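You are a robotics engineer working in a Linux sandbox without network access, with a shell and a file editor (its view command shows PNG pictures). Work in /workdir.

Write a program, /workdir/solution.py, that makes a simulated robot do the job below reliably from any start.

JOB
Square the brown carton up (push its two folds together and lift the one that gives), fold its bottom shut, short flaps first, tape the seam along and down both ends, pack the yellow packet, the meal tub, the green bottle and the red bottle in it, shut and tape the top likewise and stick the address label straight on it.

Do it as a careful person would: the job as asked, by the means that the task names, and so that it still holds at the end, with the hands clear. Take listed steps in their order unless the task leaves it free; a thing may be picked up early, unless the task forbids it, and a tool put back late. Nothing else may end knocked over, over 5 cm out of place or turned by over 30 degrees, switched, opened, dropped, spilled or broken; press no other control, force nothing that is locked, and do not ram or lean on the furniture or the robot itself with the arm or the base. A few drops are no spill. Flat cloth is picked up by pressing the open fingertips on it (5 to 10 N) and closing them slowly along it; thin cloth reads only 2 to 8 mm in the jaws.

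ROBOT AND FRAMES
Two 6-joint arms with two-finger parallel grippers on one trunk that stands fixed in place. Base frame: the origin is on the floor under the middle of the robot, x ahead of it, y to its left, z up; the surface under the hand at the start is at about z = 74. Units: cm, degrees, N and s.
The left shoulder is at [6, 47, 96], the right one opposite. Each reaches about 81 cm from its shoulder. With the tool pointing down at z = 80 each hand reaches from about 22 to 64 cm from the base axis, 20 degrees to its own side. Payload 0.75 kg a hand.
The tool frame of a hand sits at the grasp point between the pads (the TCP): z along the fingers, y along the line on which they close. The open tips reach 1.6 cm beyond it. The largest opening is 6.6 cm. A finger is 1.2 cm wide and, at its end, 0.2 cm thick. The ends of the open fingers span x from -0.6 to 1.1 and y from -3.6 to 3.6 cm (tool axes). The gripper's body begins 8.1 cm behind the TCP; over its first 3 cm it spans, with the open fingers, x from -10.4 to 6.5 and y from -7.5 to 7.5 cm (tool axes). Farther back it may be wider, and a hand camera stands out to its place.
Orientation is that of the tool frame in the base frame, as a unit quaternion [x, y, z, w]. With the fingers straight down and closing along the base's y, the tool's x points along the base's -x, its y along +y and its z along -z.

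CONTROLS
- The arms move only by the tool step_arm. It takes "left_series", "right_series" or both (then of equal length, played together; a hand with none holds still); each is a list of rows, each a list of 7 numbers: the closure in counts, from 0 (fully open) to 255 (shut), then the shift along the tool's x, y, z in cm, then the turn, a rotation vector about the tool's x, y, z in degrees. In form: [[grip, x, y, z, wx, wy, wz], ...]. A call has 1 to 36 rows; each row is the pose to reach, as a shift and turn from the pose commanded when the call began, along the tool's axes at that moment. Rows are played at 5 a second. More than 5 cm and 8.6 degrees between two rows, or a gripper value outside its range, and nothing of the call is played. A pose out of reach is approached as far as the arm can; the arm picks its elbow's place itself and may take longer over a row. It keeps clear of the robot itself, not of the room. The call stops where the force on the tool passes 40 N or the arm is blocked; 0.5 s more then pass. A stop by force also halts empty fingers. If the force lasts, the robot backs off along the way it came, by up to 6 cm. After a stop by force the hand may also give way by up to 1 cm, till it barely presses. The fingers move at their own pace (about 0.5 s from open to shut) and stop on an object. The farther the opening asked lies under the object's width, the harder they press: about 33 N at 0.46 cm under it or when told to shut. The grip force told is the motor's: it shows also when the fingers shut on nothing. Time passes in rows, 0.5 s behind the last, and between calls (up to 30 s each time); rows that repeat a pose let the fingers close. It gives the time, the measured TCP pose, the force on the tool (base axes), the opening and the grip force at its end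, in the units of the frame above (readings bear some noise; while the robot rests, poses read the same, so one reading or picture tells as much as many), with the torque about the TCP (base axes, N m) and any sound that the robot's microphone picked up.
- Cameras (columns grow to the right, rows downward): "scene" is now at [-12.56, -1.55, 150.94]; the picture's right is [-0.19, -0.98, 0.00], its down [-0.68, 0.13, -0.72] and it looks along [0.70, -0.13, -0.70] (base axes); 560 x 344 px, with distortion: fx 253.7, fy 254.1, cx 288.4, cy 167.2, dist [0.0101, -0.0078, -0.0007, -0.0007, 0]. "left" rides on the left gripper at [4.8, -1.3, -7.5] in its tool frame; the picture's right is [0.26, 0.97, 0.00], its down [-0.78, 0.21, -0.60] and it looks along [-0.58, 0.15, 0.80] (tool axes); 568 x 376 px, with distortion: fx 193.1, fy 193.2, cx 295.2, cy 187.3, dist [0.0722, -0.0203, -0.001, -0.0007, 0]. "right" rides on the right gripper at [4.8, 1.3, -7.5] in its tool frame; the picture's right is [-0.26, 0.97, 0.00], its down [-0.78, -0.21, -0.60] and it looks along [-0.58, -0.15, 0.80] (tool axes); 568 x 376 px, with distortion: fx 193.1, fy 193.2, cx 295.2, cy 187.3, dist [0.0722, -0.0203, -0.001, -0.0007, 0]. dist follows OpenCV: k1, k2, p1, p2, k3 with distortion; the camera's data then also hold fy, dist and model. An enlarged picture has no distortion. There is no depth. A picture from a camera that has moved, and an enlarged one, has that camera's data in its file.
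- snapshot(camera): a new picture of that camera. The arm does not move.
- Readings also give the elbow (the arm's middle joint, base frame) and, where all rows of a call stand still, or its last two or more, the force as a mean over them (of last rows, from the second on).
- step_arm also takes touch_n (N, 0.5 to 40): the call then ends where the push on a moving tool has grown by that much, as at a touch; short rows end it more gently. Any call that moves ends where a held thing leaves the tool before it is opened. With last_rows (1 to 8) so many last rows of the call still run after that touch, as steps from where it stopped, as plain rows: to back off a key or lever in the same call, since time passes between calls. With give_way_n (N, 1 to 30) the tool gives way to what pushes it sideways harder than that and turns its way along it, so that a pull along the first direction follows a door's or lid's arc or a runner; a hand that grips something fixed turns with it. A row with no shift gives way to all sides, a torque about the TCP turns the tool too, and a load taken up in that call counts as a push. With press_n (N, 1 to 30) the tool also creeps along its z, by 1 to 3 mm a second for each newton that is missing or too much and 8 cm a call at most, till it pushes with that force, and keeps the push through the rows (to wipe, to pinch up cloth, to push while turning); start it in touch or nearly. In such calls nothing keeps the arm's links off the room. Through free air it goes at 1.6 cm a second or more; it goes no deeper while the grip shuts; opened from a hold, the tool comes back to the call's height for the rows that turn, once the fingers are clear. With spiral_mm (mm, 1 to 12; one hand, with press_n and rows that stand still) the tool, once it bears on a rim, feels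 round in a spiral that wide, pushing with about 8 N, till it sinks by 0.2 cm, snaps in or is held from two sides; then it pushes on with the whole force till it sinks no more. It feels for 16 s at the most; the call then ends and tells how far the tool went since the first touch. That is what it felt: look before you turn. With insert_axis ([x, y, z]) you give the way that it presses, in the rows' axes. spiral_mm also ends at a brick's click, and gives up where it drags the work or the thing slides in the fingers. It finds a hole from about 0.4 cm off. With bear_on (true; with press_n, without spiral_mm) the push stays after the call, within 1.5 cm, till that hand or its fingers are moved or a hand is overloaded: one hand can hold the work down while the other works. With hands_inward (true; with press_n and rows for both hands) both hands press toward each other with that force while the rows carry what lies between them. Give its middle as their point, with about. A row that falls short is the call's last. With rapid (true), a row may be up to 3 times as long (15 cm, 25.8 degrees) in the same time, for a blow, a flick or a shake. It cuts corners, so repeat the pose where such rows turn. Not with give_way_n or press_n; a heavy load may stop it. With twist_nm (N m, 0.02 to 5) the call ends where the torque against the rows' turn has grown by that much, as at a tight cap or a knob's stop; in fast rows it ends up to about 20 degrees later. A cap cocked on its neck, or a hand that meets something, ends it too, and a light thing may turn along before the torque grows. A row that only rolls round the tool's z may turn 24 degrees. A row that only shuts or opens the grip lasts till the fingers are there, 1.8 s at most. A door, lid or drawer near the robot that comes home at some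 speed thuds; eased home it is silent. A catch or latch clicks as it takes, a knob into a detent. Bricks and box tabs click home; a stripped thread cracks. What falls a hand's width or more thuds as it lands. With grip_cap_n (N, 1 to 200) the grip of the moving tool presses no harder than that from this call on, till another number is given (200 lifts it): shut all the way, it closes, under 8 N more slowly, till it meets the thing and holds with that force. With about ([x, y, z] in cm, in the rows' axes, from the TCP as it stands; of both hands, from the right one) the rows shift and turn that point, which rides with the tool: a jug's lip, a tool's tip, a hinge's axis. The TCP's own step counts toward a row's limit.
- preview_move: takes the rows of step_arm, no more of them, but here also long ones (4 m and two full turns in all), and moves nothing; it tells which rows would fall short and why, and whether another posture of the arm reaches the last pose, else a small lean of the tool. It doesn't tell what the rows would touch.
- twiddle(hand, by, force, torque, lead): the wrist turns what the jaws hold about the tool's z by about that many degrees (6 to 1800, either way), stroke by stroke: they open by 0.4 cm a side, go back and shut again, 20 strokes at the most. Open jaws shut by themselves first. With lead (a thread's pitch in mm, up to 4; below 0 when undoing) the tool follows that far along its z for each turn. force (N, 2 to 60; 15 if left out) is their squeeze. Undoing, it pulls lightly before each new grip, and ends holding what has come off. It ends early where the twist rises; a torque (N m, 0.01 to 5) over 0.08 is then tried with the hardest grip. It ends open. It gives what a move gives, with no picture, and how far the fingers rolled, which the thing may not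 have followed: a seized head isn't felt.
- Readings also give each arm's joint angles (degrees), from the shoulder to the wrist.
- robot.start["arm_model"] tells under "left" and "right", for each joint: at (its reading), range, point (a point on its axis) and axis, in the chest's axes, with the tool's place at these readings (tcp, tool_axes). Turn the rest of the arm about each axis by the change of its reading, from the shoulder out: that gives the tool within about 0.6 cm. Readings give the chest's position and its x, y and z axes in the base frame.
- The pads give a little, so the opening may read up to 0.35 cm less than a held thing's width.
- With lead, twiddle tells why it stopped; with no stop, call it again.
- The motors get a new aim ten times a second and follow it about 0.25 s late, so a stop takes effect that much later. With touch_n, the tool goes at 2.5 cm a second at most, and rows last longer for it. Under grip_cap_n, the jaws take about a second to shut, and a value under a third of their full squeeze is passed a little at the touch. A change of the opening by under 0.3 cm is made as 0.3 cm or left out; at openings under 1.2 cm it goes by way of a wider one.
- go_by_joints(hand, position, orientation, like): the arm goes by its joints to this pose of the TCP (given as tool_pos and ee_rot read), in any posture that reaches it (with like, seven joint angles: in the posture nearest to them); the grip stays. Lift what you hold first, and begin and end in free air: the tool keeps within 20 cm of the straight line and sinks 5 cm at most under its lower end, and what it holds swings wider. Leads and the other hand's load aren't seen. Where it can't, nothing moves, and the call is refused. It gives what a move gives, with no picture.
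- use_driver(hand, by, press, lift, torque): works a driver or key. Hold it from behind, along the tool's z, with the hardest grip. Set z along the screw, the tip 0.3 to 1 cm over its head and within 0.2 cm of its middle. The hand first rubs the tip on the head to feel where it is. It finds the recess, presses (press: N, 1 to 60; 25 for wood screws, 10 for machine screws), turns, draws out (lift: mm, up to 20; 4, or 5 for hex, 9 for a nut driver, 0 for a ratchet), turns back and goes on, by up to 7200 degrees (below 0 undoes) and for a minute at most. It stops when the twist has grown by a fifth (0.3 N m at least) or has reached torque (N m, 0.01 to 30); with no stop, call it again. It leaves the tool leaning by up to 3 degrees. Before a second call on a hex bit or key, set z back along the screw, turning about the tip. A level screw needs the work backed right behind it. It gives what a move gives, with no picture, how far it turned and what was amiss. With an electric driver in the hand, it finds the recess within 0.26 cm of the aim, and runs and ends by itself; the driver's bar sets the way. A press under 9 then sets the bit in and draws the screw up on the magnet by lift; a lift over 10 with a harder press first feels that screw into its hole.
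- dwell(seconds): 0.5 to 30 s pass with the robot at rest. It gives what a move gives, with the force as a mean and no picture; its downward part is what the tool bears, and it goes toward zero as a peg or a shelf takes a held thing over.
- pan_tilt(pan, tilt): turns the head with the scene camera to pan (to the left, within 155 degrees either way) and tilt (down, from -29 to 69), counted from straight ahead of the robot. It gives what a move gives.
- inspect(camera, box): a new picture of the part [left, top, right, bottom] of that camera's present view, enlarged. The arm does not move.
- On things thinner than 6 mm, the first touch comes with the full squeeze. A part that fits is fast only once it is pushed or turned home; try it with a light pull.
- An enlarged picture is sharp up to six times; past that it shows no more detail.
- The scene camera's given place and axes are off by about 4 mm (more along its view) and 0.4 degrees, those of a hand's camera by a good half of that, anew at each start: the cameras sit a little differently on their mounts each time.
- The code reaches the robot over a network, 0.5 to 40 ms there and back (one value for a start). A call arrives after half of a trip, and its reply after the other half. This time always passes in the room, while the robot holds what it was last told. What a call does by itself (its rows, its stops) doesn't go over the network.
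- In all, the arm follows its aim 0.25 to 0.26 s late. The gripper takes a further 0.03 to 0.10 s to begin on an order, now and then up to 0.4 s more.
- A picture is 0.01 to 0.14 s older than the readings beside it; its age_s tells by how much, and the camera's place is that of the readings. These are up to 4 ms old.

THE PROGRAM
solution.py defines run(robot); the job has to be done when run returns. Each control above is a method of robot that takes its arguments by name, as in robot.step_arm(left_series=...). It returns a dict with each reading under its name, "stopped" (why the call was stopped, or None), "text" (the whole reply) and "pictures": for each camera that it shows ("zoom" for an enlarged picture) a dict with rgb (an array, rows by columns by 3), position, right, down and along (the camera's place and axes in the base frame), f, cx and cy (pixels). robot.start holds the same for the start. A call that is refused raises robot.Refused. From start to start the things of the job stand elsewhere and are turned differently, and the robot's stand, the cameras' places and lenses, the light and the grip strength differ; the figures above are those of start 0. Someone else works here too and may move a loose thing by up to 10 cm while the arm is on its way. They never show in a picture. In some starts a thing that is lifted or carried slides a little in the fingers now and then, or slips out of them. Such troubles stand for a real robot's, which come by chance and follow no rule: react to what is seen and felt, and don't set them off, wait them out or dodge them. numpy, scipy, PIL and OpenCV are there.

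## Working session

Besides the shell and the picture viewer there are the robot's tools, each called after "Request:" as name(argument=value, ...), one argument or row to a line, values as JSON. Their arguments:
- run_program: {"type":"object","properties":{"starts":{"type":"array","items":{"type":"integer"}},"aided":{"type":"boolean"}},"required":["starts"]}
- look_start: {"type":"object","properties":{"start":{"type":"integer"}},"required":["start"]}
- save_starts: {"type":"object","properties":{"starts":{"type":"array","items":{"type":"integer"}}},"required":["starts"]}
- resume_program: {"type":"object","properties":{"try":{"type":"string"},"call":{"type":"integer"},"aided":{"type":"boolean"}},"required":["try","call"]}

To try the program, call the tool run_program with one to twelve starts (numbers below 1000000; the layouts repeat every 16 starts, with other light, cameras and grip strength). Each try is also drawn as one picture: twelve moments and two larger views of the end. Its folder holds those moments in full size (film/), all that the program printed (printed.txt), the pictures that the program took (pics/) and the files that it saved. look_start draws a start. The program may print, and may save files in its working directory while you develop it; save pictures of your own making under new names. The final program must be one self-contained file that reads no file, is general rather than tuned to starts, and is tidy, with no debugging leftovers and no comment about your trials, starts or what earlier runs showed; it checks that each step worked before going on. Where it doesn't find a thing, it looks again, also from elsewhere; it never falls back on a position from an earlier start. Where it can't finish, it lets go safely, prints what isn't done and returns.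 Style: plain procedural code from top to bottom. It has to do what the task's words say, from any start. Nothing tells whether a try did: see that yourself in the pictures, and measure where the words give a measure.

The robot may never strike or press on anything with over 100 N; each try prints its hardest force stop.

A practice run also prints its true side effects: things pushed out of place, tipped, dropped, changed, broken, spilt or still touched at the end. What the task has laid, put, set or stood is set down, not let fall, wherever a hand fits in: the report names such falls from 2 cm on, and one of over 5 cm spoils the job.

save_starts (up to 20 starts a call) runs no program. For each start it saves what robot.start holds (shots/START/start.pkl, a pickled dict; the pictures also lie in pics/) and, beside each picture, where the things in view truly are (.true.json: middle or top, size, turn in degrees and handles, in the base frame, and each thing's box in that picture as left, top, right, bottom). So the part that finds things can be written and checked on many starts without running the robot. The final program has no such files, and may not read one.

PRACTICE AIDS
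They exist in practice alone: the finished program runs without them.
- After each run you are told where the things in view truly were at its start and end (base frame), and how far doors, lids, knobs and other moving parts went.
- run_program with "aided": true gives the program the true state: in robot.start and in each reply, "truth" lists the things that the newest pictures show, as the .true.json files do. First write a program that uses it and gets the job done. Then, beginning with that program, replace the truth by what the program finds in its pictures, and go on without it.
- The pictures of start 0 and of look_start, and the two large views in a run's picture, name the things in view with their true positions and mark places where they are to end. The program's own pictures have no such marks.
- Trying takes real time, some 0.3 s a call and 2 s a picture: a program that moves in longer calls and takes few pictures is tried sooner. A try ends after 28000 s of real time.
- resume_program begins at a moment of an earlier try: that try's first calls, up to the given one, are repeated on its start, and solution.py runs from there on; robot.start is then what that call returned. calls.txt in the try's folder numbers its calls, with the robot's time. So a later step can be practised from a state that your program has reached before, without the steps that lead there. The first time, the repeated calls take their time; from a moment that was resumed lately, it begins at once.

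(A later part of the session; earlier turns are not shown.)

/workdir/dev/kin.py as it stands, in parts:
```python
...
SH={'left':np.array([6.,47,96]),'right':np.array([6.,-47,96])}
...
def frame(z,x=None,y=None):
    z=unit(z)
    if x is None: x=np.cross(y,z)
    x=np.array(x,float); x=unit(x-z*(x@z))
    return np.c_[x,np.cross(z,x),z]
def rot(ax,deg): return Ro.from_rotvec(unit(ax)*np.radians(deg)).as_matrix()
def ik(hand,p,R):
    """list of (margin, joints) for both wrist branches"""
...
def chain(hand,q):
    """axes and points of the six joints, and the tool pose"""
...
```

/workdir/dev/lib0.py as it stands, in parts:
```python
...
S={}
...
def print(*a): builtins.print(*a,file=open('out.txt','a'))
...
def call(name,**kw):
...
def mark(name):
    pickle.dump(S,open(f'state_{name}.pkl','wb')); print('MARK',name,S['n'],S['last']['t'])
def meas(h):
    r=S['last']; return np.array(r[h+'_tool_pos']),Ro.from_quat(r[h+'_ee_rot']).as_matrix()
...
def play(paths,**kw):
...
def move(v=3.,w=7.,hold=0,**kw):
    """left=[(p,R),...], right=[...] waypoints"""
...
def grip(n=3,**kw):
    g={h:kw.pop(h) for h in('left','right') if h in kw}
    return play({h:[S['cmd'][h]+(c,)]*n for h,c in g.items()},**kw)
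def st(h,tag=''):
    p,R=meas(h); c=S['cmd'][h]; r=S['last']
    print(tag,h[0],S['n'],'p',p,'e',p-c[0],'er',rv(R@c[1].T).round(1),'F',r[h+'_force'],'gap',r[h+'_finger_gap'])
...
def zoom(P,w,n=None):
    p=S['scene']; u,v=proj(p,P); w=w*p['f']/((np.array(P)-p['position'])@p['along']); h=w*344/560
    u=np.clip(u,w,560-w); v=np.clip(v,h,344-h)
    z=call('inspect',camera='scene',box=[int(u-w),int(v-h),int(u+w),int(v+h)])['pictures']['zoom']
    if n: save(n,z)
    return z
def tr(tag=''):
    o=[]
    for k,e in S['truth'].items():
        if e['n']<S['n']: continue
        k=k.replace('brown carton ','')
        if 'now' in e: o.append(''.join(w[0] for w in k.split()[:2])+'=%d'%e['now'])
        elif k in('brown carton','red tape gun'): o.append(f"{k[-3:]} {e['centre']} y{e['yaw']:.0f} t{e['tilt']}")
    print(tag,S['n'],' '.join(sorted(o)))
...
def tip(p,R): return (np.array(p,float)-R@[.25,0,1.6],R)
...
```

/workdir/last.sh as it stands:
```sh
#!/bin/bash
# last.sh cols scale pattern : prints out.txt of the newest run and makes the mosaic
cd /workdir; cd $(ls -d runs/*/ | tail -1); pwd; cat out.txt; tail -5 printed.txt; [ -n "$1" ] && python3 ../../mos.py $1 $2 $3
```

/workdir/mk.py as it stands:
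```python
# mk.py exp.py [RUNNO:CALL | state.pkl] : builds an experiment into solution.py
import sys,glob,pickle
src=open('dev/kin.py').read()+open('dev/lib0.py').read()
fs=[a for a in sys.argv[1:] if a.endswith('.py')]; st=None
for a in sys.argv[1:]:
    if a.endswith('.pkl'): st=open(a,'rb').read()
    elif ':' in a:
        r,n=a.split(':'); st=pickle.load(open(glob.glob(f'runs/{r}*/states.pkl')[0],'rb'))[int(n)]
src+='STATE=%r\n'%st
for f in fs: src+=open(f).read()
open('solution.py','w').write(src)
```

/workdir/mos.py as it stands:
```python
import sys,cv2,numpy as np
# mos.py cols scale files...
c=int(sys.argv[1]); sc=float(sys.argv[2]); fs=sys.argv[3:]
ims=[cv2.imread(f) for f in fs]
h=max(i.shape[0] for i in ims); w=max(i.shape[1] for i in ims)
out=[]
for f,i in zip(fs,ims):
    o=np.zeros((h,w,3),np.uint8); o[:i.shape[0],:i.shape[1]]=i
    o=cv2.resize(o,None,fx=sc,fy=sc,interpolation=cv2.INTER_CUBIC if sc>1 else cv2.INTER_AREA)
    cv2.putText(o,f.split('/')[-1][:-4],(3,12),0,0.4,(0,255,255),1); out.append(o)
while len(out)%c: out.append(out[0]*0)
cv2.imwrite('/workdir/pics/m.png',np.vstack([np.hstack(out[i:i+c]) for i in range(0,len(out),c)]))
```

Request:
resume_program(
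  try="022_start6",
  call=72,
  aided=true,
)

```text
start 6: the program ran to its end; ended at 183 s after 14 calls; force stops 0; side effects: none; picture: runs/032_start6/film.png
truly, at the start (base frame, cm): brown carton middle [50.0, -4.0, 74.2], turned -90.0 degrees; yellow packet middle [54.6, 31.7, 75.7], turned -180.0 degrees; brown carton inside top [45.3, -4.0, 81.8], turned -90.0 degrees; meal tub middle [49.8, 24.4, 76.2], turned 177.0 degrees; green bottle middle [33.6, 21.8, 78.2], turned -9.0 degrees; red bottle middle [49.0, 13.8, 78.2], turned 50.0 degrees; address label middle [61.0, 17.0, 81.5], turned -90.0 degrees; brown carton left bottom flap middle [41.3, -0.5, 74.8], turned to 0.0 degrees (shut 90.0, open 0.0); brown carton front bottom flap middle [40.9, -4.0, 74.2], turned to 0.0 degrees (shut 90.0, open 0.0); brown carton back bottom flap middle [40.9, -19.0, 75.1], turned to 0.0 degrees (shut 90.0, open 0.0); brown carton left wall middle [50.0, -0.5, 74.8], turned to 2.0 degrees (shut 90.0, open 0.0); label feeder middle [63.6, 17.0, 77.7], turned -90.0 degrees; brown carton back wall middle [50.0, -19.0, 75.1], turned to 178.0 degrees (shut 90.0, open 0.0); brown carton left top flap middle [58.7, -0.5, 74.8], turned to 0.0 degrees (shut 90.0, open 0.0)
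truly, at the end (base frame, cm): brown carton middle [33.3, -11.1, 86.9], turned -85.0 degrees; yellow packet middle [54.6, 31.7, 75.7], turned -180.0 degrees; brown carton inside top [40.9, -10.5, 91.6], turned -85.0 degrees; meal tub middle [49.8, 24.4, 76.2], turned 177.0 degrees; green bottle middle [33.6, 21.8, 78.2], turned -9.0 degrees; red bottle middle [49.2, 14.1, 78.2], turned 50.0 degrees; address label middle [61.0, 17.0, 81.5], turned -90.0 degrees; brown carton right bottom flap middle [41.7, -18.8, 89.9], turned to 121.1 degrees (shut 90.0, open 0.0); brown carton right wall middle [41.8, -22.0, 86.9], turned to 87.0 degrees (shut 90.0, open 0.0); brown carton back bottom flap middle [48.7, -10.6, 96.0], turned to -0.9 degrees (shut 90.0, open 0.0); brown carton front bottom flap middle [33.2, -11.1, 96.0], turned to -1.4 degrees (shut 90.0, open 0.0); brown carton back wall middle [48.6, -10.6, 86.9], turned to 93.0 degrees (shut 90.0, open 0.0); brown carton left bottom flap middle [40.1, -3.4, 93.0], turned to 72.0 degrees (shut 90.0, open 0.0); brown carton right top flap middle [41.8, -22.0, 78.2], turned to 0.1 degrees (shut 90.0, open 0.0); brown carton left wall middle [40.0, 0.3, 86.9], turned to 87.0 degrees (shut 90.0, open 0.0); brown carton back top flap middle [48.6, -10.6, 77.8], turned to -0.2 degrees (shut 90.0, open 0.0)
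truly, parts that move: brown carton left bottom flap turns from 90 (shut) to 0 (open) degrees: 0 at the start, 0 to 72.2 on the way, 72 at the end; brown carton front bottom flap turns from 90 (shut) to 0 (open) degrees: 0 at the start, -1.5 to 0 on the way, -1.4 at the end; brown carton back bottom flap turns from 90 (shut) to 0 (open) degrees: 0 at the start, -0.9 to 0 on the way, -0.9 at the end; brown carton left wall turns from 90 (shut) to 0 (open) degrees: 2 at the start, 2 to 87.5 on the way, 87 at the end; brown carton back wall turns from 90 (shut) to 0 (open) degrees: 178 at the start, 92.5 to 178 on the way, 93 at the end; brown carton left top flap turns from 90 (shut) to 0 (open) degrees: 0 at the start, 0 to 0 on the way, 0 at the end; brown carton right bottom flap turns from 90 (shut) to 0 (open) degrees: 64.6 at the start, 64.6 to 172 on the way, 121.1 at the end; brown carton right wall turns from 90 (shut) to 0 (open) degrees: 87.4 at the start, 86.9 to 87.5 on the way, 87 at the end
```

```bash
cd /workdir; ./last.sh 4 .8 'a?.png'
```

```text
/workdir/runs/032_start6
in 76 bb=0 bw=92 fb=-1 ft=1 lb=72 lw=87 rb=124 rt=0 rw=87 ton [34.0, -11.4, 86.9] y-86 t90
 r 76 p [ 42.88 -20.34  89.77] e [0.38 0.17 0.87] er [ 0.7 -1.1 -0.2] F [1.2, 1.0, 4.0] gap 6.56
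STOP 77 row 2 (right hand): the held thing left the tool
60 77 bb=0 bw=92 fb=-1 ft=1 lb=72 lw=87 rb=129 rt=0 rw=87 ton [33.9, -11.6, 86.9] y-86 t90
 r 77 p [ 42.86 -20.45  89.64] e [0. 0. 0.] er [0. 0. 0.] F [2.1, 1.2, 1.5] gap 4.96
2.5
STOP 78 row 2 (right hand): the held thing left the tool
120 78 bb=0 bw=92 fb=-1 ft=1 lb=72 lw=87 rb=141 rt=0 rw=87 ton [33.6, -11.0, 86.9] y-85 t90
 r 78 p [ 42.8  -20.52  89.63] e [0. 0. 0.] er [0. 0. 0.] F [-1.2, -1.2, 0.1] gap 3.42
2.2
170 79 bb=0 bw=92 fb=-1 ft=1 lb=72 lw=87 rb=155 rt=0 rw=87 ton [33.5, -10.4, 86.9] y-84 t90
 r 79 p [ 42.82 -20.55  89.62] e [ 0.02 -0.03 -0.01] er [ 0.  -0.1 -0. ] F [-0.4, 0.0, 0.0] gap 2.03
3.9
210 80 bb=0 bw=92 fb=-1 ft=1 lb=72 lw=87 rb=167 rt=0 rw=87 ton [33.4, -10.1, 86.9] y-84 t90
 r 80 p [ 42.82 -20.56  89.6 ] e [ 0.02 -0.04 -0.03] er [-0.1 -0.1  0.1] F [2.8, 0.2, 0.1] gap 1.18
3.9
240 81 bb=0 bw=92 fb=-1 ft=1 lb=72 lw=87 rb=172 rt=0 rw=87 ton [33.4, -9.8, 86.9] y-84 t90
 r 81 p [ 42.8  -20.51  89.61] e [ 0.    0.01 -0.02] er [0. 0. 0.] F [-1.1, -0.7, 0.7] gap 0.78
19.8
rel 84 bb=0 bw=93 fb=-1 ft=1 lb=72 lw=87 rb=121 rt=0 rw=87 ton [33.3, -11.1, 86.9] y-85 t90
later 85 bb=0 bw=93 fb=-1 ft=1 lb=72 lw=87 rb=121 rt=0 rw=87 ton [33.3, -11.1, 86.9] y-85 t90
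real 42
```

```bash
cd /workdir
cat > dev/e19.py <<'E'
def main():
    rng=np.random.default_rng(1); out=[]
    def rp(h):
        sg=1 if h=='left' else -1
        while 1:
            p=np.array([rng.uniform(30,58),sg*rng.uniform(16,45),rng.uniform(94,110)])
            R=frame([rng.uniform(-.2,1),-sg*rng.uniform(-.3,1.2),-1],x=[-1,rng.uniform(-1,1),0])
            if ik(h,p,R)[0][0]>10: return p,R
    for i in range(14):
        tg={h:rp(h) for h in SH}
        for k in range(4):
            if k: tg={h:(tg[h][0]+rng.normal(0,1.2,3),tg[h][1]@Ro.from_rotvec(rng.normal(0,2,3),degrees=True).as_matrix()) for h in SH}
            move(**tg,hold=1,v=4.5,w=8)
            out.append({h:(S['cmd'][h],S['last'][h+'_joint angles'],meas(h),S['last'][h+'_force'],S['last'][h+'_wrist_torque']) for h in SH})
    pickle.dump(out,open('sag.pkl','wb'))
E
python3 mk.py dev/e19.py
```

```text
(no output)
```

Request:
run_program(
  starts=[6,14],
)

```text
start 6: the program ran to its end; ended at 72 s after 56 calls; force stops 0; side effects: none; picture: runs/033_start6/film.png
truly, at the start (base frame, cm): brown carton middle [50.0, -4.0, 74.2], turned -90.0 degrees; yellow packet middle [54.6, 31.7, 75.7], turned -180.0 degrees; brown carton inside top [45.3, -4.0, 81.8], turned -90.0 degrees; meal tub middle [49.8, 24.4, 76.2], turned 177.0 degrees; green bottle middle [33.6, 21.8, 78.2], turned -9.0 degrees; red bottle middle [49.0, 13.8, 78.2], turned 50.0 degrees; address label middle [61.0, 17.0, 81.5], turned -90.0 degrees; brown carton left bottom flap middle [41.3, -0.5, 74.8], turned to 0.0 degrees (shut 90.0, open 0.0); brown carton front bottom flap middle [40.9, -4.0, 74.2], turned to 0.0 degrees (shut 90.0, open 0.0); brown carton back bottom flap middle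 [40.9, -19.0, 75.1], turned to 0.0 degrees (shut 90.0, open 0.0); brown carton left wall middle [50.0, -0.5, 74.8], turned to 2.0 degrees (shut 90.0, open 0.0); label feeder middle [63.6, 17.0, 77.7], turned -90.0 degrees; brown carton back wall middle [50.0, -19.0, 75.1], turned to 178.0 degrees (shut 90.0, open 0.0); brown carton left top flap middle [58.7, -0.5, 74.8], turned to 0.0 degrees (shut 90.0, open 0.0)
truly, at the end (base frame, cm): brown carton middle [50.0, -4.0, 74.2], turned -90.0 degrees; yellow packet middle [54.6, 31.7, 75.7], turned -180.0 degrees; brown carton inside top [45.3, -4.0, 81.8], turned -90.0 degrees; meal tub middle [49.8, 24.4, 76.2], turned 177.0 degrees; green bottle middle [33.6, 21.8, 78.2], turned -9.0 degrees; red bottle middle [49.0, 13.8, 78.2], turned 50.0 degrees; address label middle [61.0, 17.0, 81.5], turned -90.0 degrees; label feeder middle [63.6, 17.0, 77.7], turned -90.0 degrees; brown carton left bottom flap middle [41.3, -0.5, 74.8], turned to 0.0 degrees (shut 90.0, open 0.0); brown carton left wall middle [50.0, -0.5, 74.8], turned to 2.0 degrees (shut 90.0, open 0.0); brown carton back bottom flap middle [40.9, -19.0, 75.1], turned to 0.0 degrees (shut 90.0, open 0.0); brown carton left top flap middle [58.7, -0.5, 74.8], turned to 0.0 degrees (shut 90.0, open 0.0); brown carton front bottom flap middle [40.9, -4.0, 74.2], turned to 0.0 degrees (shut 90.0, open 0.0); brown carton back wall middle [50.0, -19.0, 75.1], turned to 178.0 degrees (shut 90.0, open 0.0); red tape gun middle [51.4, -42.1, 76.9], turned 10.0 degrees; brown carton front top flap middle [59.1, -4.0, 74.2], turned to 0.0 degrees (shut 90.0, open 0.0)
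truly, parts that move: brown carton left bottom flap turns from 90 (shut) to 0 (open) degrees: 0 at the start, 0 to 0 on the way, 0 at the end; brown carton front bottom flap turns from 90 (shut) to 0 (open) degrees: 0 at the start, 0 to 0 on the way, 0 at the end; brown carton back bottom flap turns from 90 (shut) to 0 (open) degrees: 0 at the start, 0 to 0 on the way, 0 at the end; brown carton left wall turns from 90 (shut) to 0 (open) degrees: 2 at the start, 2 to 2 on the way, 2 at the end; brown carton back wall turns from 90 (shut) to 0 (open) degrees: 178 at the start, 178 to 178 on the way, 178 at the end; brown carton left top flap turns from 90 (shut) to 0 (open) degrees: 0 at the start, 0 to 0 on the way, 0 at the end; brown carton back top flap turns from 90 (shut) to 0 (open) degrees: 0 at the start, 0 to 0 on the way, 0 at the end; brown carton front top flap turns from 90 (shut) to 0 (open) degrees: 0 at the start, 0 to 0 on the way, 0 at the end

start 14: the program ran to its end; ended at 71 s after 56 calls; force stops 0; side effects: none; picture: runs/033_start14/film.png
truly, at the start (base frame, cm): brown carton middle [50.0, -4.0, 74.2], turned -90.0 degrees; yellow packet middle [51.1, 12.9, 75.7], turned -40.0 degrees; brown carton inside top [45.3, -4.0, 81.8], turned -90.0 degrees; meal tub middle [34.1, 16.1, 76.2], turned -94.0 degrees; green bottle middle [50.1, 21.9, 78.2], turned 104.0 degrees; red bottle middle [42.2, 32.7, 78.2], turned -29.0 degrees; address label middle [61.0, 17.0, 81.5], turned -90.0 degrees; brown carton back bottom flap middle [40.9, -19.0, 75.1], turned to 0.0 degrees (shut 90.0, open 0.0); brown carton front bottom flap middle [40.9, -4.0, 74.2], turned to 0.0 degrees (shut 90.0, open 0.0); brown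 carton left bottom flap middle [41.3, -0.5, 74.8], turned to 0.0 degrees (shut 90.0, open 0.0); brown carton back wall middle [50.0, -19.0, 75.1], turned to 178.0 degrees (shut 90.0, open 0.0); brown carton left wall middle [50.0, -0.5, 74.8], turned to 2.0 degrees (shut 90.0, open 0.0); brown carton back top flap middle [59.1, -19.0, 75.1], turned to 0.0 degrees (shut 90.0, open 0.0); brown carton front top flap middle [59.1, -4.0, 74.2], turned to 0.0 degrees (shut 90.0, open 0.0); brown carton left top flap middle [58.7, -0.5, 74.8], turned to 0.0 degrees (shut 90.0, open 0.0); label feeder middle [63.6, 17.0, 77.7], turned -90.0 degrees
truly, at the end (base frame, cm): brown carton middle [50.0, -4.0, 74.2], turned -90.0 degrees; yellow packet middle [51.1, 12.9, 75.7], turned -40.0 degrees; brown carton inside top [45.3, -4.0, 81.8], turned -90.0 degrees; meal tub middle [34.1, 16.1, 76.2], turned -94.0 degrees; green bottle middle [50.1, 21.9, 78.2], turned 104.0 degrees; red bottle middle [42.2, 32.7, 78.2], turned -29.0 degrees; address label middle [61.0, 17.0, 81.5], turned -90.0 degrees; label feeder middle [63.6, 17.0, 77.7], turned -90.0 degrees; brown carton back bottom flap middle [40.9, -19.0, 75.1], turned to 0.0 degrees (shut 90.0, open 0.0); brown carton left bottom flap middle [41.3, -0.5, 74.8], turned to 0.0 degrees (shut 90.0, open 0.0); brown carton left wall middle [50.0, -0.5, 74.8], turned to 2.0 degrees (shut 90.0, open 0.0); brown carton left top flap middle [58.7, -0.5, 74.8], turned to 0.0 degrees (shut 90.0, open 0.0); brown carton front bottom flap middle [40.9, -4.0, 74.2], turned to 0.0 degrees (shut 90.0, open 0.0); red tape gun middle [51.4, -42.1, 76.9], turned 10.0 degrees; brown carton back wall middle [50.0, -19.0, 75.1], turned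 to 178.0 degrees (shut 90.0, open 0.0); brown carton front top flap middle [59.1, -4.0, 74.2], turned to 0.0 degrees (shut 90.0, open 0.0)
truly, parts that move: brown carton back bottom flap turns from 90 (shut) to 0 (open) degrees: 0 at the start, 0 to 0 on the way, 0 at the end; brown carton front bottom flap turns from 90 (shut) to 0 (open) degrees: 0 at the start, 0 to 0 on the way, 0 at the end; brown carton left bottom flap turns from 90 (shut) to 0 (open) degrees: 0 at the start, 0 to 0 on the way, 0 at the end; brown carton back wall turns from 90 (shut) to 0 (open) degrees: 178 at the start, 178 to 178 on the way, 178 at the end; brown carton left wall turns from 90 (shut) to 0 (open) degrees: 2 at the start, 2 to 2 on the way, 2 at the end; brown carton back top flap turns from 90 (shut) to 0 (open) degrees: 0 at the start, 0 to 0 on the way, 0 at the end; brown carton front top flap turns from 90 (shut) to 0 (open) degrees: 0 at the start, 0 to 0 on the way, 0 at the end; brown carton left top flap turns from 90 (shut) to 0 (open) degrees: 0 at the start, 0 to 0 on the way, 0 at the end
```

```bash
cd /workdir; cat > dev/sag.py <<'E'
exec(open('dev/kin.py').read())
import pickle,glob,matplotlib
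E
python3 -c "import matplotlib; print(matplotlib.__version__)"; cat > dev/sag.py <<'E'
exec(open('dev/kin.py').read())
import pickle,glob
np.set_printoptions(precision=2,suppress=True,linewidth=200)
I=[0,1,3,4,5,6]
for f in sorted(glob.glob('runs/033*/sag.pkl')):
  d=pickle.load(open(f,'rb'))
  for h in SH:
    ok=[e for e in d if ik(h,*e[h][0])[0][1] is not None]
    qc=np.array([ik(h,*e[h][0])[0][1][I] for e in ok]); qm=np.array([ik(h,*e[h][2])[0][1][I] for e in ok])
    e=(qm-qc)[1:]; dq=np.diff(qm,axis=0)
    print(f,h)
    for j in range(6):
        a=e[dq[:,j]>.3,j]; b=e[dq[:,j]<-.3,j]; print('  j',j,'pos %.2f±%.2f neg %.2f±%.2f'%(a.mean(),a.std(),b.mean(),b.std()))
E
python3 dev/sag.py
```

```text
runs/033_start14/sag.pkl left
  j 0 pos -0.24±0.17 neg 0.15±0.18
  j 1 pos -0.37±0.22 neg 0.36±0.52
  j 2 pos -0.19±0.40 neg 0.81±0.31
  j 3 pos 0.35±0.49 neg 0.40±0.59
  j 4 pos -0.07±0.20 neg 0.08±0.26
  j 5 pos -0.40±0.49 neg 0.09±0.47
runs/033_start14/sag.pkl right
  j 0 pos -0.59±0.31 neg -0.13±0.34
  j 1 pos -0.47±0.24 neg 0.49±0.54
  j 2 pos -0.02±0.29 neg 1.02±0.35
  j 3 pos 0.80±0.47 neg 1.08±0.52
  j 4 pos -0.16±0.29 neg 0.12±0.38
  j 5 pos -0.77±0.50 neg -0.28±0.51
runs/033_start6/sag.pkl left
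  j 0 pos -0.26±0.22 neg 0.07±0.22
  j 1 pos -0.43±0.18 neg 0.32±0.46
  j 2 pos -0.15±0.30 neg 0.80±0.37
  j 3 pos 0.30±0.38 neg 0.17±0.62
  j 4 pos -0.10±0.25 neg 0.22±0.27
  j 5 pos -0.21±0.67 neg 0.10±0.50
runs/033_start6/sag.pkl right
  j 0 pos -0.65±0.40 neg -0.19±0.24
  j 1 pos -0.28±0.27 neg 0.41±0.67
  j 2 pos 0.13±0.25 neg 0.96±0.35
  j 3 pos 0.85±0.30 neg 1.25±0.44
  j 4 pos -0.01±0.46 neg 0.17±0.35
  j 5 pos -0.97±0.44 neg -0.24±0.41Traceback (most recent call last):
  File "<string>", line 1, in <module>
    import matplotlib; print(matplotlib.__version__)
    ^^^^^^^^^^^^^^^^^
ModuleNotFoundError: No module named 'matplotlib'
```

```bash
cd /workdir; cat > dev/sag.py <<'E'
exec(open('dev/kin.py').read())
import pickle,glob
from scipy.optimize import least_squares
np.set_printoptions(precision=2,suppress=True,linewidth=200)
I=[0,1,3,4,5,6]
def rv(R): return Ro.from_matrix(R).as_rotvec(degrees=True)
for f in sorted(glob.glob('runs/033*/sag.pkl')):
  d=pickle.load(open(f,'rb'))
  for h in SH:
    Q=[];J=[];E=[];G=[]
    for a,b in zip(d[:-1],d[1:]):
        (p0,R0),(p1,R1)=a[h][0],b[h][0]; w=rv(R0.T@R1)
        q=[ik(h,p0+(p1-p0)*t,R0@Ro.from_rotvec(w*t,degrees=True).as_matrix())[0][1] for t in np.linspace(0,1,9)[1:]]
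        if any(x is None for x in q): continue
        Q.append(np.array(q)[:,I]); ax,pt,tcp,R=chain(h,q[-1]); Jv=np.cross(ax,tcp-pt).T*np.pi/180
        J.append(np.r_[Jv,ax.T*.3]); E.append(np.r_[b[h][2][0]-p1,rv(b[h][2][1]@R1.T)*.3]); G.append(-np.cross(ax,tcp-10*R[:,2]-pt)[:,2]/30)
    J=np.array(J);E=np.array(E);G=np.array(G)
    def res(x):
        m=Q[0][0].copy(); o=[]
        for q in Q:
            for c in q: m=np.clip(m,c-abs(x[:6]),c+abs(x[:6]))
            o.append(m-c)
        return (np.einsum('nij,nj->ni',J,np.array(o)+x[6:12]+G*x[12:18])-E)
    s=least_squares(lambda x:np.r_[res(x).ravel(),x[6:]*.1],np.r_[np.full(6,.3),np.zeros(12)])
    print(f,h,'raw mean',E.mean(0),'sd',E.std(0),'res',res(s.x).std(0)); print('  f',abs(s.x[:6]),'b',s.x[6:12],'g',s.x[12:])
E
python3 dev/sag.py
```

```text
runs/033_start14/sag.pkl left raw mean [-0.1   0.01 -0.19 -0.05  0.09  0.03] sd [0.25 0.18 0.24 0.11 0.11 0.08] res [0.09 0.08 0.13 0.08 0.07 0.05]
  f [0.18 0.51 0.5  0.1  0.11 0.27] b [ 0.03 -0.71  0.36  0.09 -0.01  0.16] g [-0.    0.63 -0.08 -0.56  0.13  0.  ]
runs/033_start14/sag.pkl right raw mean [-0.11 -0.05 -0.26  0.2   0.14 -0.  ] sd [0.21 0.25 0.36 0.13 0.14 0.1 ] res [0.1  0.12 0.18 0.07 0.09 0.06]
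  f [0.25 0.54 0.45 0.06 0.06 0.27] b [-0.2  -0.81  0.99  0.62  0.06 -0.13] g [ 0.    0.65 -0.44  0.14 -1.19  0.  ]
runs/033_start6/sag.pkl left raw mean [-0.1   0.04 -0.16 -0.05  0.08  0.03] sd [0.23 0.18 0.28 0.11 0.12 0.09] res [0.11 0.1  0.12 0.08 0.07 0.06]
  f [0.18 0.52 0.48 0.11 0.16 0.28] b [-0.01 -1.01 -0.18  0.04  0.09  0.16] g [ 0.    0.84  0.42  0.18 -0.79  0.  ]
runs/033_start6/sag.pkl right raw mean [-0.15 -0.05 -0.32  0.21  0.19  0.01] sd [0.22 0.23 0.37 0.11 0.13 0.11] res [0.11 0.16 0.21 0.06 0.08 0.06]
  f [0.23 0.5  0.44 0.08 0.11 0.31] b [-0.17 -0.97  0.82  0.65  0.05 -0.11] g [ 0.    0.78 -0.22  0.05 -0.73  0.  ]
```

```bash
cd /workdir
cat > dev/b.py <<'E'
def box():
    """centre at the level of the upper short hinges, axes u (far) v (left)"""
    T=S['truth']; w=[T[k] for k in('brown carton','brown carton back wall','brown carton left wall','brown carton right wall')]
    a,b=sorted((w[:2],w[2:]),key=lambda p:-min(e['n'] for e in p))[0]
    c=(np.array(a['centre'])+b['centre'])/2; c[2]+=4.9; d=np.array(a['centre'])-b['centre']
    yaw=a['yaw'] if a is w[0] else np.degrees(np.arctan2(d[1],d[0]))
    return c,rot(Z,(yaw+90)%180-90)
def lean(u,v,x=-X): return frame([-np.tan(np.radians(u)),-np.tan(np.radians(v)),-1],x=x)
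def B(u,v,h,R): c,C=S['box']; return tip(c+C@[u,v,h],C@R)
def see(): S['box']=box()
E
cat > dev/e20.py <<'E'
def main():
    e=S['truth']['brown carton back bottom flap']; p=np.array(e['pivot'])
    R=frame([1,0,0],[0,-1,0])
    move(left=([36,24,108],D)); grip(right=100)
    move(right=[([30,-20,102],R),(p+[-12,0,.8],R)])
    move(right=(p+[1,0,.8],R),hold=1); grip(right=255)
    move(right=[(p+[-1,-1,6],rot(Y,20)@R),(p+[0,-3,11],rot(Y,50)@R),([48,-12,96],rot(Y,90)@R),([44,-15.5,95],D)],hold=1)
    move(right=([44,-15.5,91.9],None),v=.5,hold=2); grip(right=100); tr()
    move(right=[([44,-15.5,103],None),([44,-20,105],lean(-15,-30))]); see(); tr(); mark('up')
    grip(left=255,right=255)
    def short(d,h,k,**kw): move(left=B(-11+d,0,h,lean(-25,20+20*k)),right=B(11-d,0,h,lean(-8,-20-25*k)),**kw)
    short(-3,11,1); short(-3,6,1); tr()
    short(1,6,1,v=.5); tr(); short(2.5,4,.7,v=.5); tr(); short(4.5,-.5,0,v=.5,hold=3); tr(); zoom([44,-8,88],25,'a0')
    short(1,10,.3); tr(); see()
    move(left=([34,20,108],lean(-20,30))); grip(right=0)
    move(right=B(-11+2,0,10,D)); move(right=B(-11+2,0,-4.8,D),v=.7,hold=1); tr(); st('right')
    play({'right':[B(-11+2-2*t,0,-4.8,D)+(150*t,) for t in np.linspace(.1,1,10)]+[B(-11,0,-4.8,D)]*5}); tr('pinch'); st('right'); zoom([44,-8,88],25,'a1')
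    play({'right':[B(-11+2-2*t,0,-4.8,D)+(150*t,) for t in np.linspace(.9,0,6)]})
    move(right=B(-11+2,0,11,D),v=1.5); tr('rel'); see(); mark('ob')
    RC=lean(-15,0,-X); RC=frame(RC[:,2],y=[0,1,0])
    move(right=B(7,-5.7,11,RC)); move(right=B(7,-5.7,-1,RC),v=.7,hold=1); tr('corner'); st('right')
    play({'right':[B(7,-5.7-1.8*t,-1,RC)+(255*t,) for t in np.linspace(.1,1,10)]+[B(7,-7.5,-1,RC)]*2}); tr('pinched'); st('right'); zoom([44,-8,88],25,'a2')
    see(); RL=lean(-15,45)
    move(left=[B(1,12,12,RL),B(1,11,6,RL)])
    for v,h in((6.5,6),(5,4.5),(3.5,2.5),(3,.2)): move(left=B(1,v,h,RL),v=.5); tr(v)
    zoom([44,-8,88],25,'a3'); mark('l1')
E
python3 mk.py dev/b.py dev/e20.py runs/020_start6/state_tube.pkl
```

```text
(no output)
```

Request:
resume_program(
  try="020_start6",
  call=46,
  aided=true,
)

```text
start 6: the program ran to its end; ended at 158 s after 35 calls; force stops 3, the hardest at 46 N; side effects: order is still touched; order back is still touched; order back bottom is still touched; picture: runs/034_start6/film.png
truly, at the start (base frame, cm): brown carton middle [50.0, -4.0, 74.2], turned -90.0 degrees; yellow packet middle [54.6, 31.7, 75.7], turned -180.0 degrees; brown carton inside top [45.3, -4.0, 81.8], turned -90.0 degrees; meal tub middle [49.8, 24.4, 76.2], turned 177.0 degrees; green bottle middle [33.6, 21.8, 78.2], turned -9.0 degrees; red bottle middle [49.0, 13.8, 78.2], turned 50.0 degrees; address label middle [61.0, 17.0, 81.5], turned -90.0 degrees; brown carton left bottom flap middle [41.3, -0.5, 74.8], turned to 0.0 degrees (shut 90.0, open 0.0); brown carton front bottom flap middle [40.9, -4.0, 74.2], turned to 0.0 degrees (shut 90.0, open 0.0); brown carton back bottom flap middle [40.9, -19.0,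 75.1], turned to 0.0 degrees (shut 90.0, open 0.0); brown carton left wall middle [50.0, -0.5, 74.8], turned to 2.0 degrees (shut 90.0, open 0.0); label feeder middle [63.6, 17.0, 77.7], turned -90.0 degrees; brown carton back wall middle [50.0, -19.0, 75.1], turned to 178.0 degrees (shut 90.0, open 0.0); brown carton left top flap middle [58.7, -0.5, 74.8], turned to 0.0 degrees (shut 90.0, open 0.0)
truly, at the end (base frame, cm): brown carton middle [40.9, -3.3, 86.9], turned -146.0 degrees; yellow packet middle [54.6, 31.7, 75.7], turned -180.0 degrees; brown carton inside top [45.3, -9.6, 91.6], turned -146.0 degrees; meal tub middle [49.8, 24.4, 76.2], turned 177.0 degrees; green bottle middle [33.6, 21.8, 78.2], turned -9.0 degrees; red bottle middle [49.2, 14.1, 78.2], turned 50.0 degrees; address label middle [61.0, 17.0, 81.5], turned -90.0 degrees; brown carton front bottom flap middle [41.0, -3.3, 96.0], turned to 0.5 degrees (shut 90.0, open 0.0); brown carton left bottom flap middle [49.2, -4.7, 95.6], turned to 1.3 degrees (shut 90.0, open 0.0); brown carton back bottom flap middle [39.3, -18.7, 96.0], turned to -4.2 degrees (shut 90.0, open 0.0); brown carton left wall middle [49.3, -4.7, 86.9], turned to 47.9 degrees (shut 90.0, open 0.0); brown carton back wall middle [39.1, -18.4, 86.9], turned to 132.1 degrees (shut 90.0, open 0.0); brown carton right bottom flap middle [30.7, -17.0, 95.6], turned to -1.4 degrees (shut 90.0, open 0.0); brown carton right wall middle [30.7, -17.0, 86.9], turned to 47.9 degrees (shut 90.0, open 0.0); brown carton front top flap middle [40.8, -3.1, 77.8], turned to -2.2 degrees (shut 90.0, open 0.0); brown carton left top flap middle [49.3, -4.6, 78.1], turned to 0.0 degrees (shut 90.0, open 0.0)
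truly, parts that move: brown carton left bottom flap turns from 90 (shut) to 0 (open) degrees: 0 at the start, 0 to 6.8 on the way, 1.3 at the end; brown carton front bottom flap turns from 90 (shut) to 0 (open) degrees: 0 at the start, -2.6 to 1.1 on the way, 0.5 at the end; brown carton back bottom flap turns from 90 (shut) to 0 (open) degrees: 0 at the start, -4.4 to 0.3 on the way, -4.2 at the end; brown carton left wall turns from 90 (shut) to 0 (open) degrees: 2 at the start, 2 to 85.7 on the way, 47.9 at the end; brown carton back wall turns from 90 (shut) to 0 (open) degrees: 178 at the start, 94.3 to 178 on the way, 132.1 at the end; brown carton left top flap turns from 90 (shut) to 0 (open) degrees: 0 at the start, 0 to 0 on the way, 0 at the end; brown carton right wall turns from 90 (shut) to 0 (open) degrees: 85.7 at the start, 30.1 to 85.7 on the way, 47.9 at the end; brown carton back top flap turns from 90 (shut) to 0 (open) degrees: 0 at the start, -1.4 to 0.7 on the way, -0.6 at the end
```

```bash
cd /workdir; ./last.sh 4 .8 'a?.png'
```

```text
/workdir/runs/034_start6
 54 bb=0 bt=0 bw=97 fb=1 lb=0 lw=82 rb=0 rt=0 rw=82 ton [45.7, 0.2, 86.9] y179 t90
 55 bb=0 bt=0 bw=97 fb=1 lb=0 lw=82 rb=0 rt=0 rw=82 ton [45.7, 0.2, 86.9] y179 t90
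MARK up 55 110.4
 58 bb=0 bw=97 fb=1 lb=0 lt=0 lw=82 rb=0 rt=0 rw=82 ton [45.7, 0.2, 86.9] y179 t90
 59 bb=0 bw=110 fb=0 lb=6 lt=0 lw=69 rb=4 rt=0 rw=69 ton [46.7, -1.6, 86.9] y179 t90
 60 bb=0 bw=130 fb=-1 lb=5 lt=0 lw=49 rb=1 rt=0 rw=49 ton [45.5, -3.9, 86.9] y-164 t90
 61 bb=0 bt=-1 bw=149 fb=-2 lb=4 lw=30 rb=1 rt=0 rw=30 ton [46.2, -3.9, 86.9] y-157 t90
 63 bb=0 bw=117 fb=0 ft=0 lb=1 lw=62 rb=1 rt=0 rw=62 ton [38.0, -3.8, 88.3] y-147 t96
STOP 67 row 23 (right hand): the force on the tool passed its limit at 46 N (the readings are from after the stop)
 67 bb=0 bt=0 bw=106 fb=0 lb=1 lw=73 rb=-1 rt=0 rw=73 ton [34.6, -3.4, 86.9] y-148 t90
 r 67 p [ 31.86 -15.76  92.61] e [0. 0. 0.] er [0. 0. 0.] F [-0.7, -1.9, 0.2] gap 6.54
STOP 68 row 3 (right hand): the force on the tool passed its limit at 45 N (the readings are from after the stop)
pinch 68 bb=0 bt=0 bw=106 fb=0 lb=1 lw=73 rb=-1 rt=0 rw=73 ton [34.8, -3.5, 86.9] y-149 t90
 r 68 p [ 31.89 -15.78  92.65] e [0. 0. 0.] er [0. 0. 0.] F [-2.9, -4.4, -1.0] gap 5.47
STOP 70 row 4 (right hand): the force on the tool passed its limit at 40 N (the readings are from after the stop)
rel 71 bb=-1 bt=0 bw=105 fb=0 lb=1 lw=74 rb=-1 rt=0 rw=74 ton [34.1, -3.6, 86.9] y-147 t90
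MARK ob 71 139.7
corner 73 bb=-1 bt=0 bw=105 fb=0 lb=1 lt=0 lw=74 rb=-1 rw=74 ton [34.1, -3.6, 86.9] y-147 t90
 r 73 p [ 45.38 -11.68  93.06] e [0.05 0.28 0.65] er [ 0.5 -0.3  0.2] F [2.7, 2.1, 6.9] gap 6.58
pinched 74 bb=-4 bt=-1 bw=105 fb=0 lb=1 lt=0 lw=74 rb=-1 rw=74 ton [33.5, -3.1, 87.1] y-146 t91
 r 74 p [ 46.35 -12.86  93.08] e [0.04 0.61 0.67] er [ 0.9 -0.6  0.3] F [7.3, 6.0, 8.2] gap 0.3
6.5 77 bb=-3 bt=0 bw=107 fb=0 lb=1 lt=0 lw=73 rb=-1 rw=73 ton [34.0, -3.1, 87.2] y-146 t91
5 78 bb=-3 bt=0 bw=119 fb=0 lb=1 lt=0 lw=60 rb=-1 rw=60 ton [37.4, -2.6, 87.2] y-146 t91
3.5 79 bb=-3 bw=129 fb=0 ft=1 lb=1 lt=0 lw=50 rb=-1 rw=50 ton [39.8, -2.6, 87.2] y-146 t91
3 80 bb=-4 bw=132 fb=0 ft=-2 lb=1 lt=0 lw=47 rb=-1 rw=47 ton [40.9, -3.3, 86.9] y-146 t90
MARK l1 81 158.2
real 103
```

View /workdir/pics/m.png

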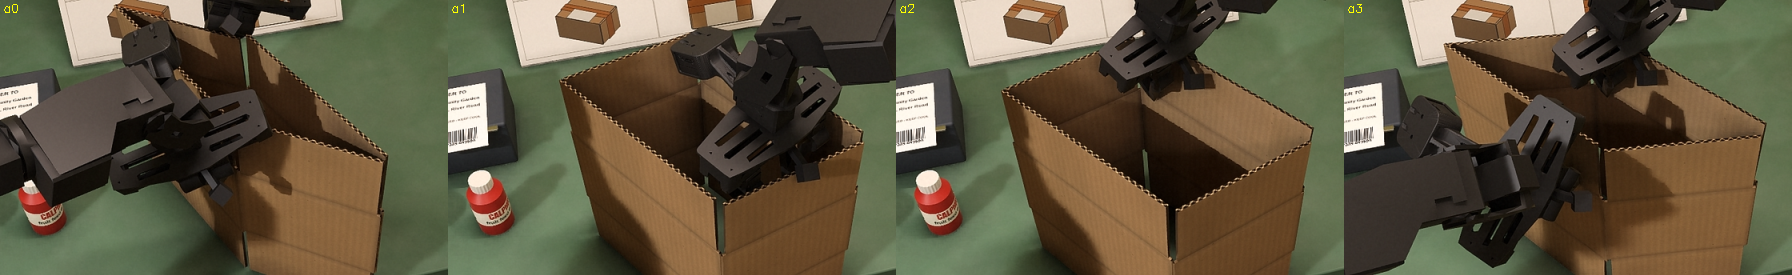

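```bash
cd /workdir
cat > dev/b.py <<'E'
def box(d0=Y):
    """centre at the level of the upper short hinges, axes u (seam) v"""
    T=S['truth']; w=[T[k] for k in('brown carton','brown carton back wall','brown carton left wall','brown carton right wall')]
    a,b=sorted((w[:2],w[2:]),key=lambda p:-min(e['n'] for e in p))[0]
    c=(np.array(a['centre'])+b['centre'])/2; c[2]+=4.9; d=np.array(a['centre'])-b['centre']
    yaw=a['yaw'] if a is w[0] else np.degrees(np.arctan2(d[1],d[0])); y0=np.degrees(np.arctan2(d0[1],d0[0]))
    return c,rot(Z,(yaw-y0+90)%180-90+y0)
def lean(u,v,x=None,y=None): return frame([-np.tan(np.radians(u)),-np.tan(np.radians(v)),-1],x=x,y=y)
def B(u,v,h,R): c,C=S['box']; return tip(c+C@[u,v,h],C@R)
def see(d=Y): S['box']=box(d)
E
cat > dev/e21.py <<'E'
def main():
    see(); move(right=[B(-11,0,11,lean(-10,0,Y)),B(-16,0,12,lean(-35,0,Y))])
    RC=lean(20,0,-X); grip(left=0,right=255)
    move(left=B(7,5.7,11,RC)); move(left=B(7,5.7,-1,RC),v=.7,hold=1); tr('corner'); st('left')
    play({'left':[B(7,5.7+1.8*t,-1,RC)+(255*t,) for t in np.linspace(.1,1,10)]+[B(7,7.5,-1,RC)]*2}); tr('pinched'); st('left'); zoom([44,-8,88],25,'a0')
    S['box']=(np.array([44,-12,91.8]),rot(Z,112)); move(left=B(7,7.5,-1,RC),v=1,w=3,hold=1); tr('moved')
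    see(); RR=lean(-40,15,Y)
    move(right=[B(0,-12,12,RR),B(2,-11,6,RR)])
    for u,v,h in((2,6.5,6),(2,5,4.5),(0,3.5,2.5),(-1,3,.2)): move(right=B(u,-v,h,RR),v=.5); tr(v); st('right')
    zoom([44,-8,88],25,'a1'); mark('l1')
    grip(left=100); move(left=[B(11,7.5,11,RC)],v=1.5); tr(); see(); RL=lean(35,25,Y); grip(left=255)
    move(left=[B(3,12,12,RL),B(2,11,6,RL)])
    for u,v,h in((2,6.5,6),(2,5,4.5),(3,3.5,2.5),(4,3,.2)): move(left=B(u,v,h,RL),v=.5); tr(v); st('left')
    zoom([44,-8,88],25,'a2'); mark('l2'); call('dwell',seconds=3)
    move(left=B(6,6,9,RL),right=B(-3,-6,9,RR),v=1.5); tr(); zoom([44,-8,88],25,'a3')
E
python3 mk.py dev/b.py dev/e21.py 032:85
```

```text
(no output)
```

Request:
resume_program(
  try="032_start6",
  call=85,
  aided=true,
)

```text
start 6: the program ran to its end; ended at 231 s after 25 calls; force stops 0; side effects: none; picture: runs/035_start6/film.png
truly, at the start (base frame, cm): brown carton middle [50.0, -4.0, 74.2], turned -90.0 degrees; yellow packet middle [54.6, 31.7, 75.7], turned -180.0 degrees; brown carton inside top [45.3, -4.0, 81.8], turned -90.0 degrees; meal tub middle [49.8, 24.4, 76.2], turned 177.0 degrees; green bottle middle [33.6, 21.8, 78.2], turned -9.0 degrees; red bottle middle [49.0, 13.8, 78.2], turned 50.0 degrees; address label middle [61.0, 17.0, 81.5], turned -90.0 degrees; brown carton left bottom flap middle [41.3, -0.5, 74.8], turned to 0.0 degrees (shut 90.0, open 0.0); brown carton front bottom flap middle [40.9, -4.0, 74.2], turned to 0.0 degrees (shut 90.0, open 0.0); brown carton back bottom flap middle [40.9, -19.0, 75.1], turned to 0.0 degrees (shut 90.0, open 0.0); brown carton left wall middle [50.0, -0.5, 74.8], turned to 2.0 degrees (shut 90.0, open 0.0); label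 feeder middle [63.6, 17.0, 77.7], turned -90.0 degrees; brown carton back wall middle [50.0, -19.0, 75.1], turned to 178.0 degrees (shut 90.0, open 0.0); brown carton left top flap middle [58.7, -0.5, 74.8], turned to 0.0 degrees (shut 90.0, open 0.0)
truly, at the end (base frame, cm): brown carton middle [32.5, -10.2, 86.9], turned -105.0 degrees; yellow packet middle [54.6, 31.7, 75.7], turned -180.0 degrees; brown carton inside top [40.0, -12.2, 91.6], turned -105.0 degrees; meal tub middle [49.8, 24.4, 76.2], turned 177.0 degrees; green bottle middle [33.6, 21.8, 78.2], turned -9.0 degrees; red bottle middle [49.2, 14.1, 78.2], turned 50.0 degrees; address label middle [61.0, 17.0, 81.5], turned -90.0 degrees; brown carton front bottom flap middle [32.6, -10.2, 96.0], turned to 0.4 degrees (shut 90.0, open 0.0); brown carton back bottom flap middle [45.3, -14.3, 95.5], turned to 31.7 degrees (shut 90.0, open 0.0); brown carton left bottom flap middle [41.7, -5.3, 92.4], turned to 80.8 degrees (shut 90.0, open 0.0); brown carton right bottom flap middle [38.1, -19.7, 91.2], turned to 99.0 degrees (shut 90.0, open 0.0); brown carton back wall middle [47.2, -14.8, 86.9], turned to 92.6 degrees (shut 90.0, open 0.0); brown carton left wall middle [42.8, -1.7, 86.9], turned to 87.4 degrees (shut 90.0, open 0.0); brown carton right wall middle [37.0, -23.3, 86.9], turned to 87.4 degrees (shut 90.0, open 0.0); brown carton front top flap middle [32.6, -10.2, 77.8], turned to 0.2 degrees (shut 90.0, open 0.0); brown carton left top flap middle [42.8, -1.7, 78.2], turned to 0.0 degrees (shut 90.0, open 0.0)
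truly, parts that move: brown carton left bottom flap turns from 90 (shut) to 0 (open) degrees: 0 at the start, 0 to 97.6 on the way, 80.8 at the end; brown carton front bottom flap turns from 90 (shut) to 0 (open) degrees: 0 at the start, -14.4 to 1.3 on the way, 0.4 at the end; brown carton back bottom flap turns from 90 (shut) to 0 (open) degrees: 0 at the start, -0.9 to 66.9 on the way, 31.7 at the end; brown carton left wall turns from 90 (shut) to 0 (open) degrees: 2 at the start, 2 to 92.4 on the way, 87.4 at the end; brown carton back wall turns from 90 (shut) to 0 (open) degrees: 178 at the start, 87.5 to 178 on the way, 92.6 at the end; brown carton left top flap turns from 90 (shut) to 0 (open) degrees: 0 at the start, 0 to 0 on the way, 0 at the end; brown carton right bottom flap turns from 90 (shut) to 0 (open) degrees: 64.6 at the start, 64.6 to 172 on the way, 99 at the end; brown carton right wall turns from 90 (shut) to 0 (open) degrees: 87.4 at the start, 86.9 to 92.5 on the way, 87.4 at the end
```

```bash
cd /workdir; ./last.sh 4 .8 'a?.png'
```

```text
/workdir/runs/035_start6
corner 89 bb=0 bw=92 fb=-1 ft=1 lb=97 lt=0 lw=87 rb=99 rw=87 ton [33.2, -11.2, 86.9] y-85 t90
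 l 89 p [34.09 -4.18 93.31] e [-0.5  -0.59  1.09] er [0.1 0.8 0.2] F [3.1, -2.6, 16.4] gap 6.59
pinched 90 bb=0 bw=92 fb=-4 ft=0 lb=96 lt=0 lw=87 rb=99 rw=87 ton [33.6, -11.1, 86.9] y-85 t90
 l 90 p [32.71 -4.23 93.33] e [-0.09 -0.48  1.11] er [-0.3  0.7 -0.4] F [4.3, -5.0, 15.8] gap 0.3
moved 92 bb=0 bw=92 fb=-4 ft=-2 lb=96 lt=0 lw=87 rb=99 rw=87 ton [35.7, -14.7, 86.9] y-71 t90
6.5 94 bb=17 bw=92 fb=0 ft=2 lb=96 lt=0 lw=87 rb=99 rw=87 ton [34.5, -15.3, 86.8] y-71 t86
 r 94 p [49.75 -9.94 98.76] e [ 0.89 -0.49 -0.28] er [-0.1 -0.3 -0.9] F [14.3, 7.2, 3.0] gap 0.0
5 95 bb=32 bw=92 fb=-1 ft=6 lb=93 lt=0 lw=87 rb=99 rw=87 ton [34.3, -15.4, 86.8] y-71 t88
 r 95 p [ 48.22 -10.3   97.61] e [ 0.78 -0.36  0.07] er [-0.  -0.9 -0.5] F [12.3, 5.0, 3.4] gap 0.0
3.5 96 bb=53 bw=92 fb=-3 ft=10 lb=93 lt=0 lw=87 rb=99 rw=87 ton [34.2, -15.4, 86.8] y-71 t89
 r 96 p [ 46.6  -11.54  95.97] e [-0.08  0.78  0.43] er [ 0.8 -0.6  0.4] F [9.3, 7.8, 4.1] gap 0.0
3 97 bb=60 bw=92 fb=-3 ft=10 lb=93 lt=0 lw=87 rb=99 rw=87 ton [34.1, -15.4, 86.8] y-71 t90
 r 97 p [ 47.27 -12.75  95.26] e [0.74 0.68 2.02] er [ 2.1 -1.8 -0.9] F [9.0, 5.9, 10.5] gap 0.0
MARK l1 98 208.4
 100 bb=33 bt=0 bw=92 fb=0 lb=81 lw=87 rb=99 rt=0 rw=87 ton [30.7, -13.1, 86.9] y-87 t90
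6.5 103 bb=31 bt=0 bw=92 fb=0 ft=1 lb=80 lw=87 rb=99 rw=87 ton [30.5, -12.6, 86.9] y-92 t90
 l 103 p [ 29.25 -11.18  97.53] e [-2.12 -0.68 -1.57] er [ 2.8  2.2 -1.6] F [-5.6, 10.3, -2.2] gap 0.0
5 104 bb=30 bt=0 bw=92 fb=1 ft=1 lb=80 lw=87 rb=99 rw=87 ton [30.7, -12.6, 87.2] y-92 t91
 l 104 p [ 29.58 -11.61  96.28] e [-3.29 -1.19 -1.32] er [ 2.7  2.5 -2.5] F [-6.5, 6.4, 1.4] gap 0.0
3.5 105 bb=30 bt=1 bw=92 fb=1 ft=1 lb=80 lw=87 rb=99 rw=87 ton [31.1, -12.5, 87.2] y-93 t91
 l 105 p [ 29.93 -11.11  94.12] e [-4.38 -1.76 -1.48] er [ 2.6  2.6 -3.5] F [-5.9, -6.1, 2.2] gap 0.0
3 106 bb=30 bt=2 bw=92 fb=1 ft=0 lb=80 lw=87 rb=99 rw=87 ton [31.3, -12.3, 86.9] y-93 t90
 l 106 p [ 30.08 -10.36  92.39] e [-4.68 -2.04 -0.91] er [ 1.9  2.2 -4.1] F [-6.3, -4.6, 4.0] gap 0.0
MARK l2 107 225.2
 109 bb=31 bw=92 fb=0 ft=0 lb=80 lt=0 lw=87 rb=99 rw=87 ton [32.5, -10.2, 86.9] y-105 t90
real 96
```

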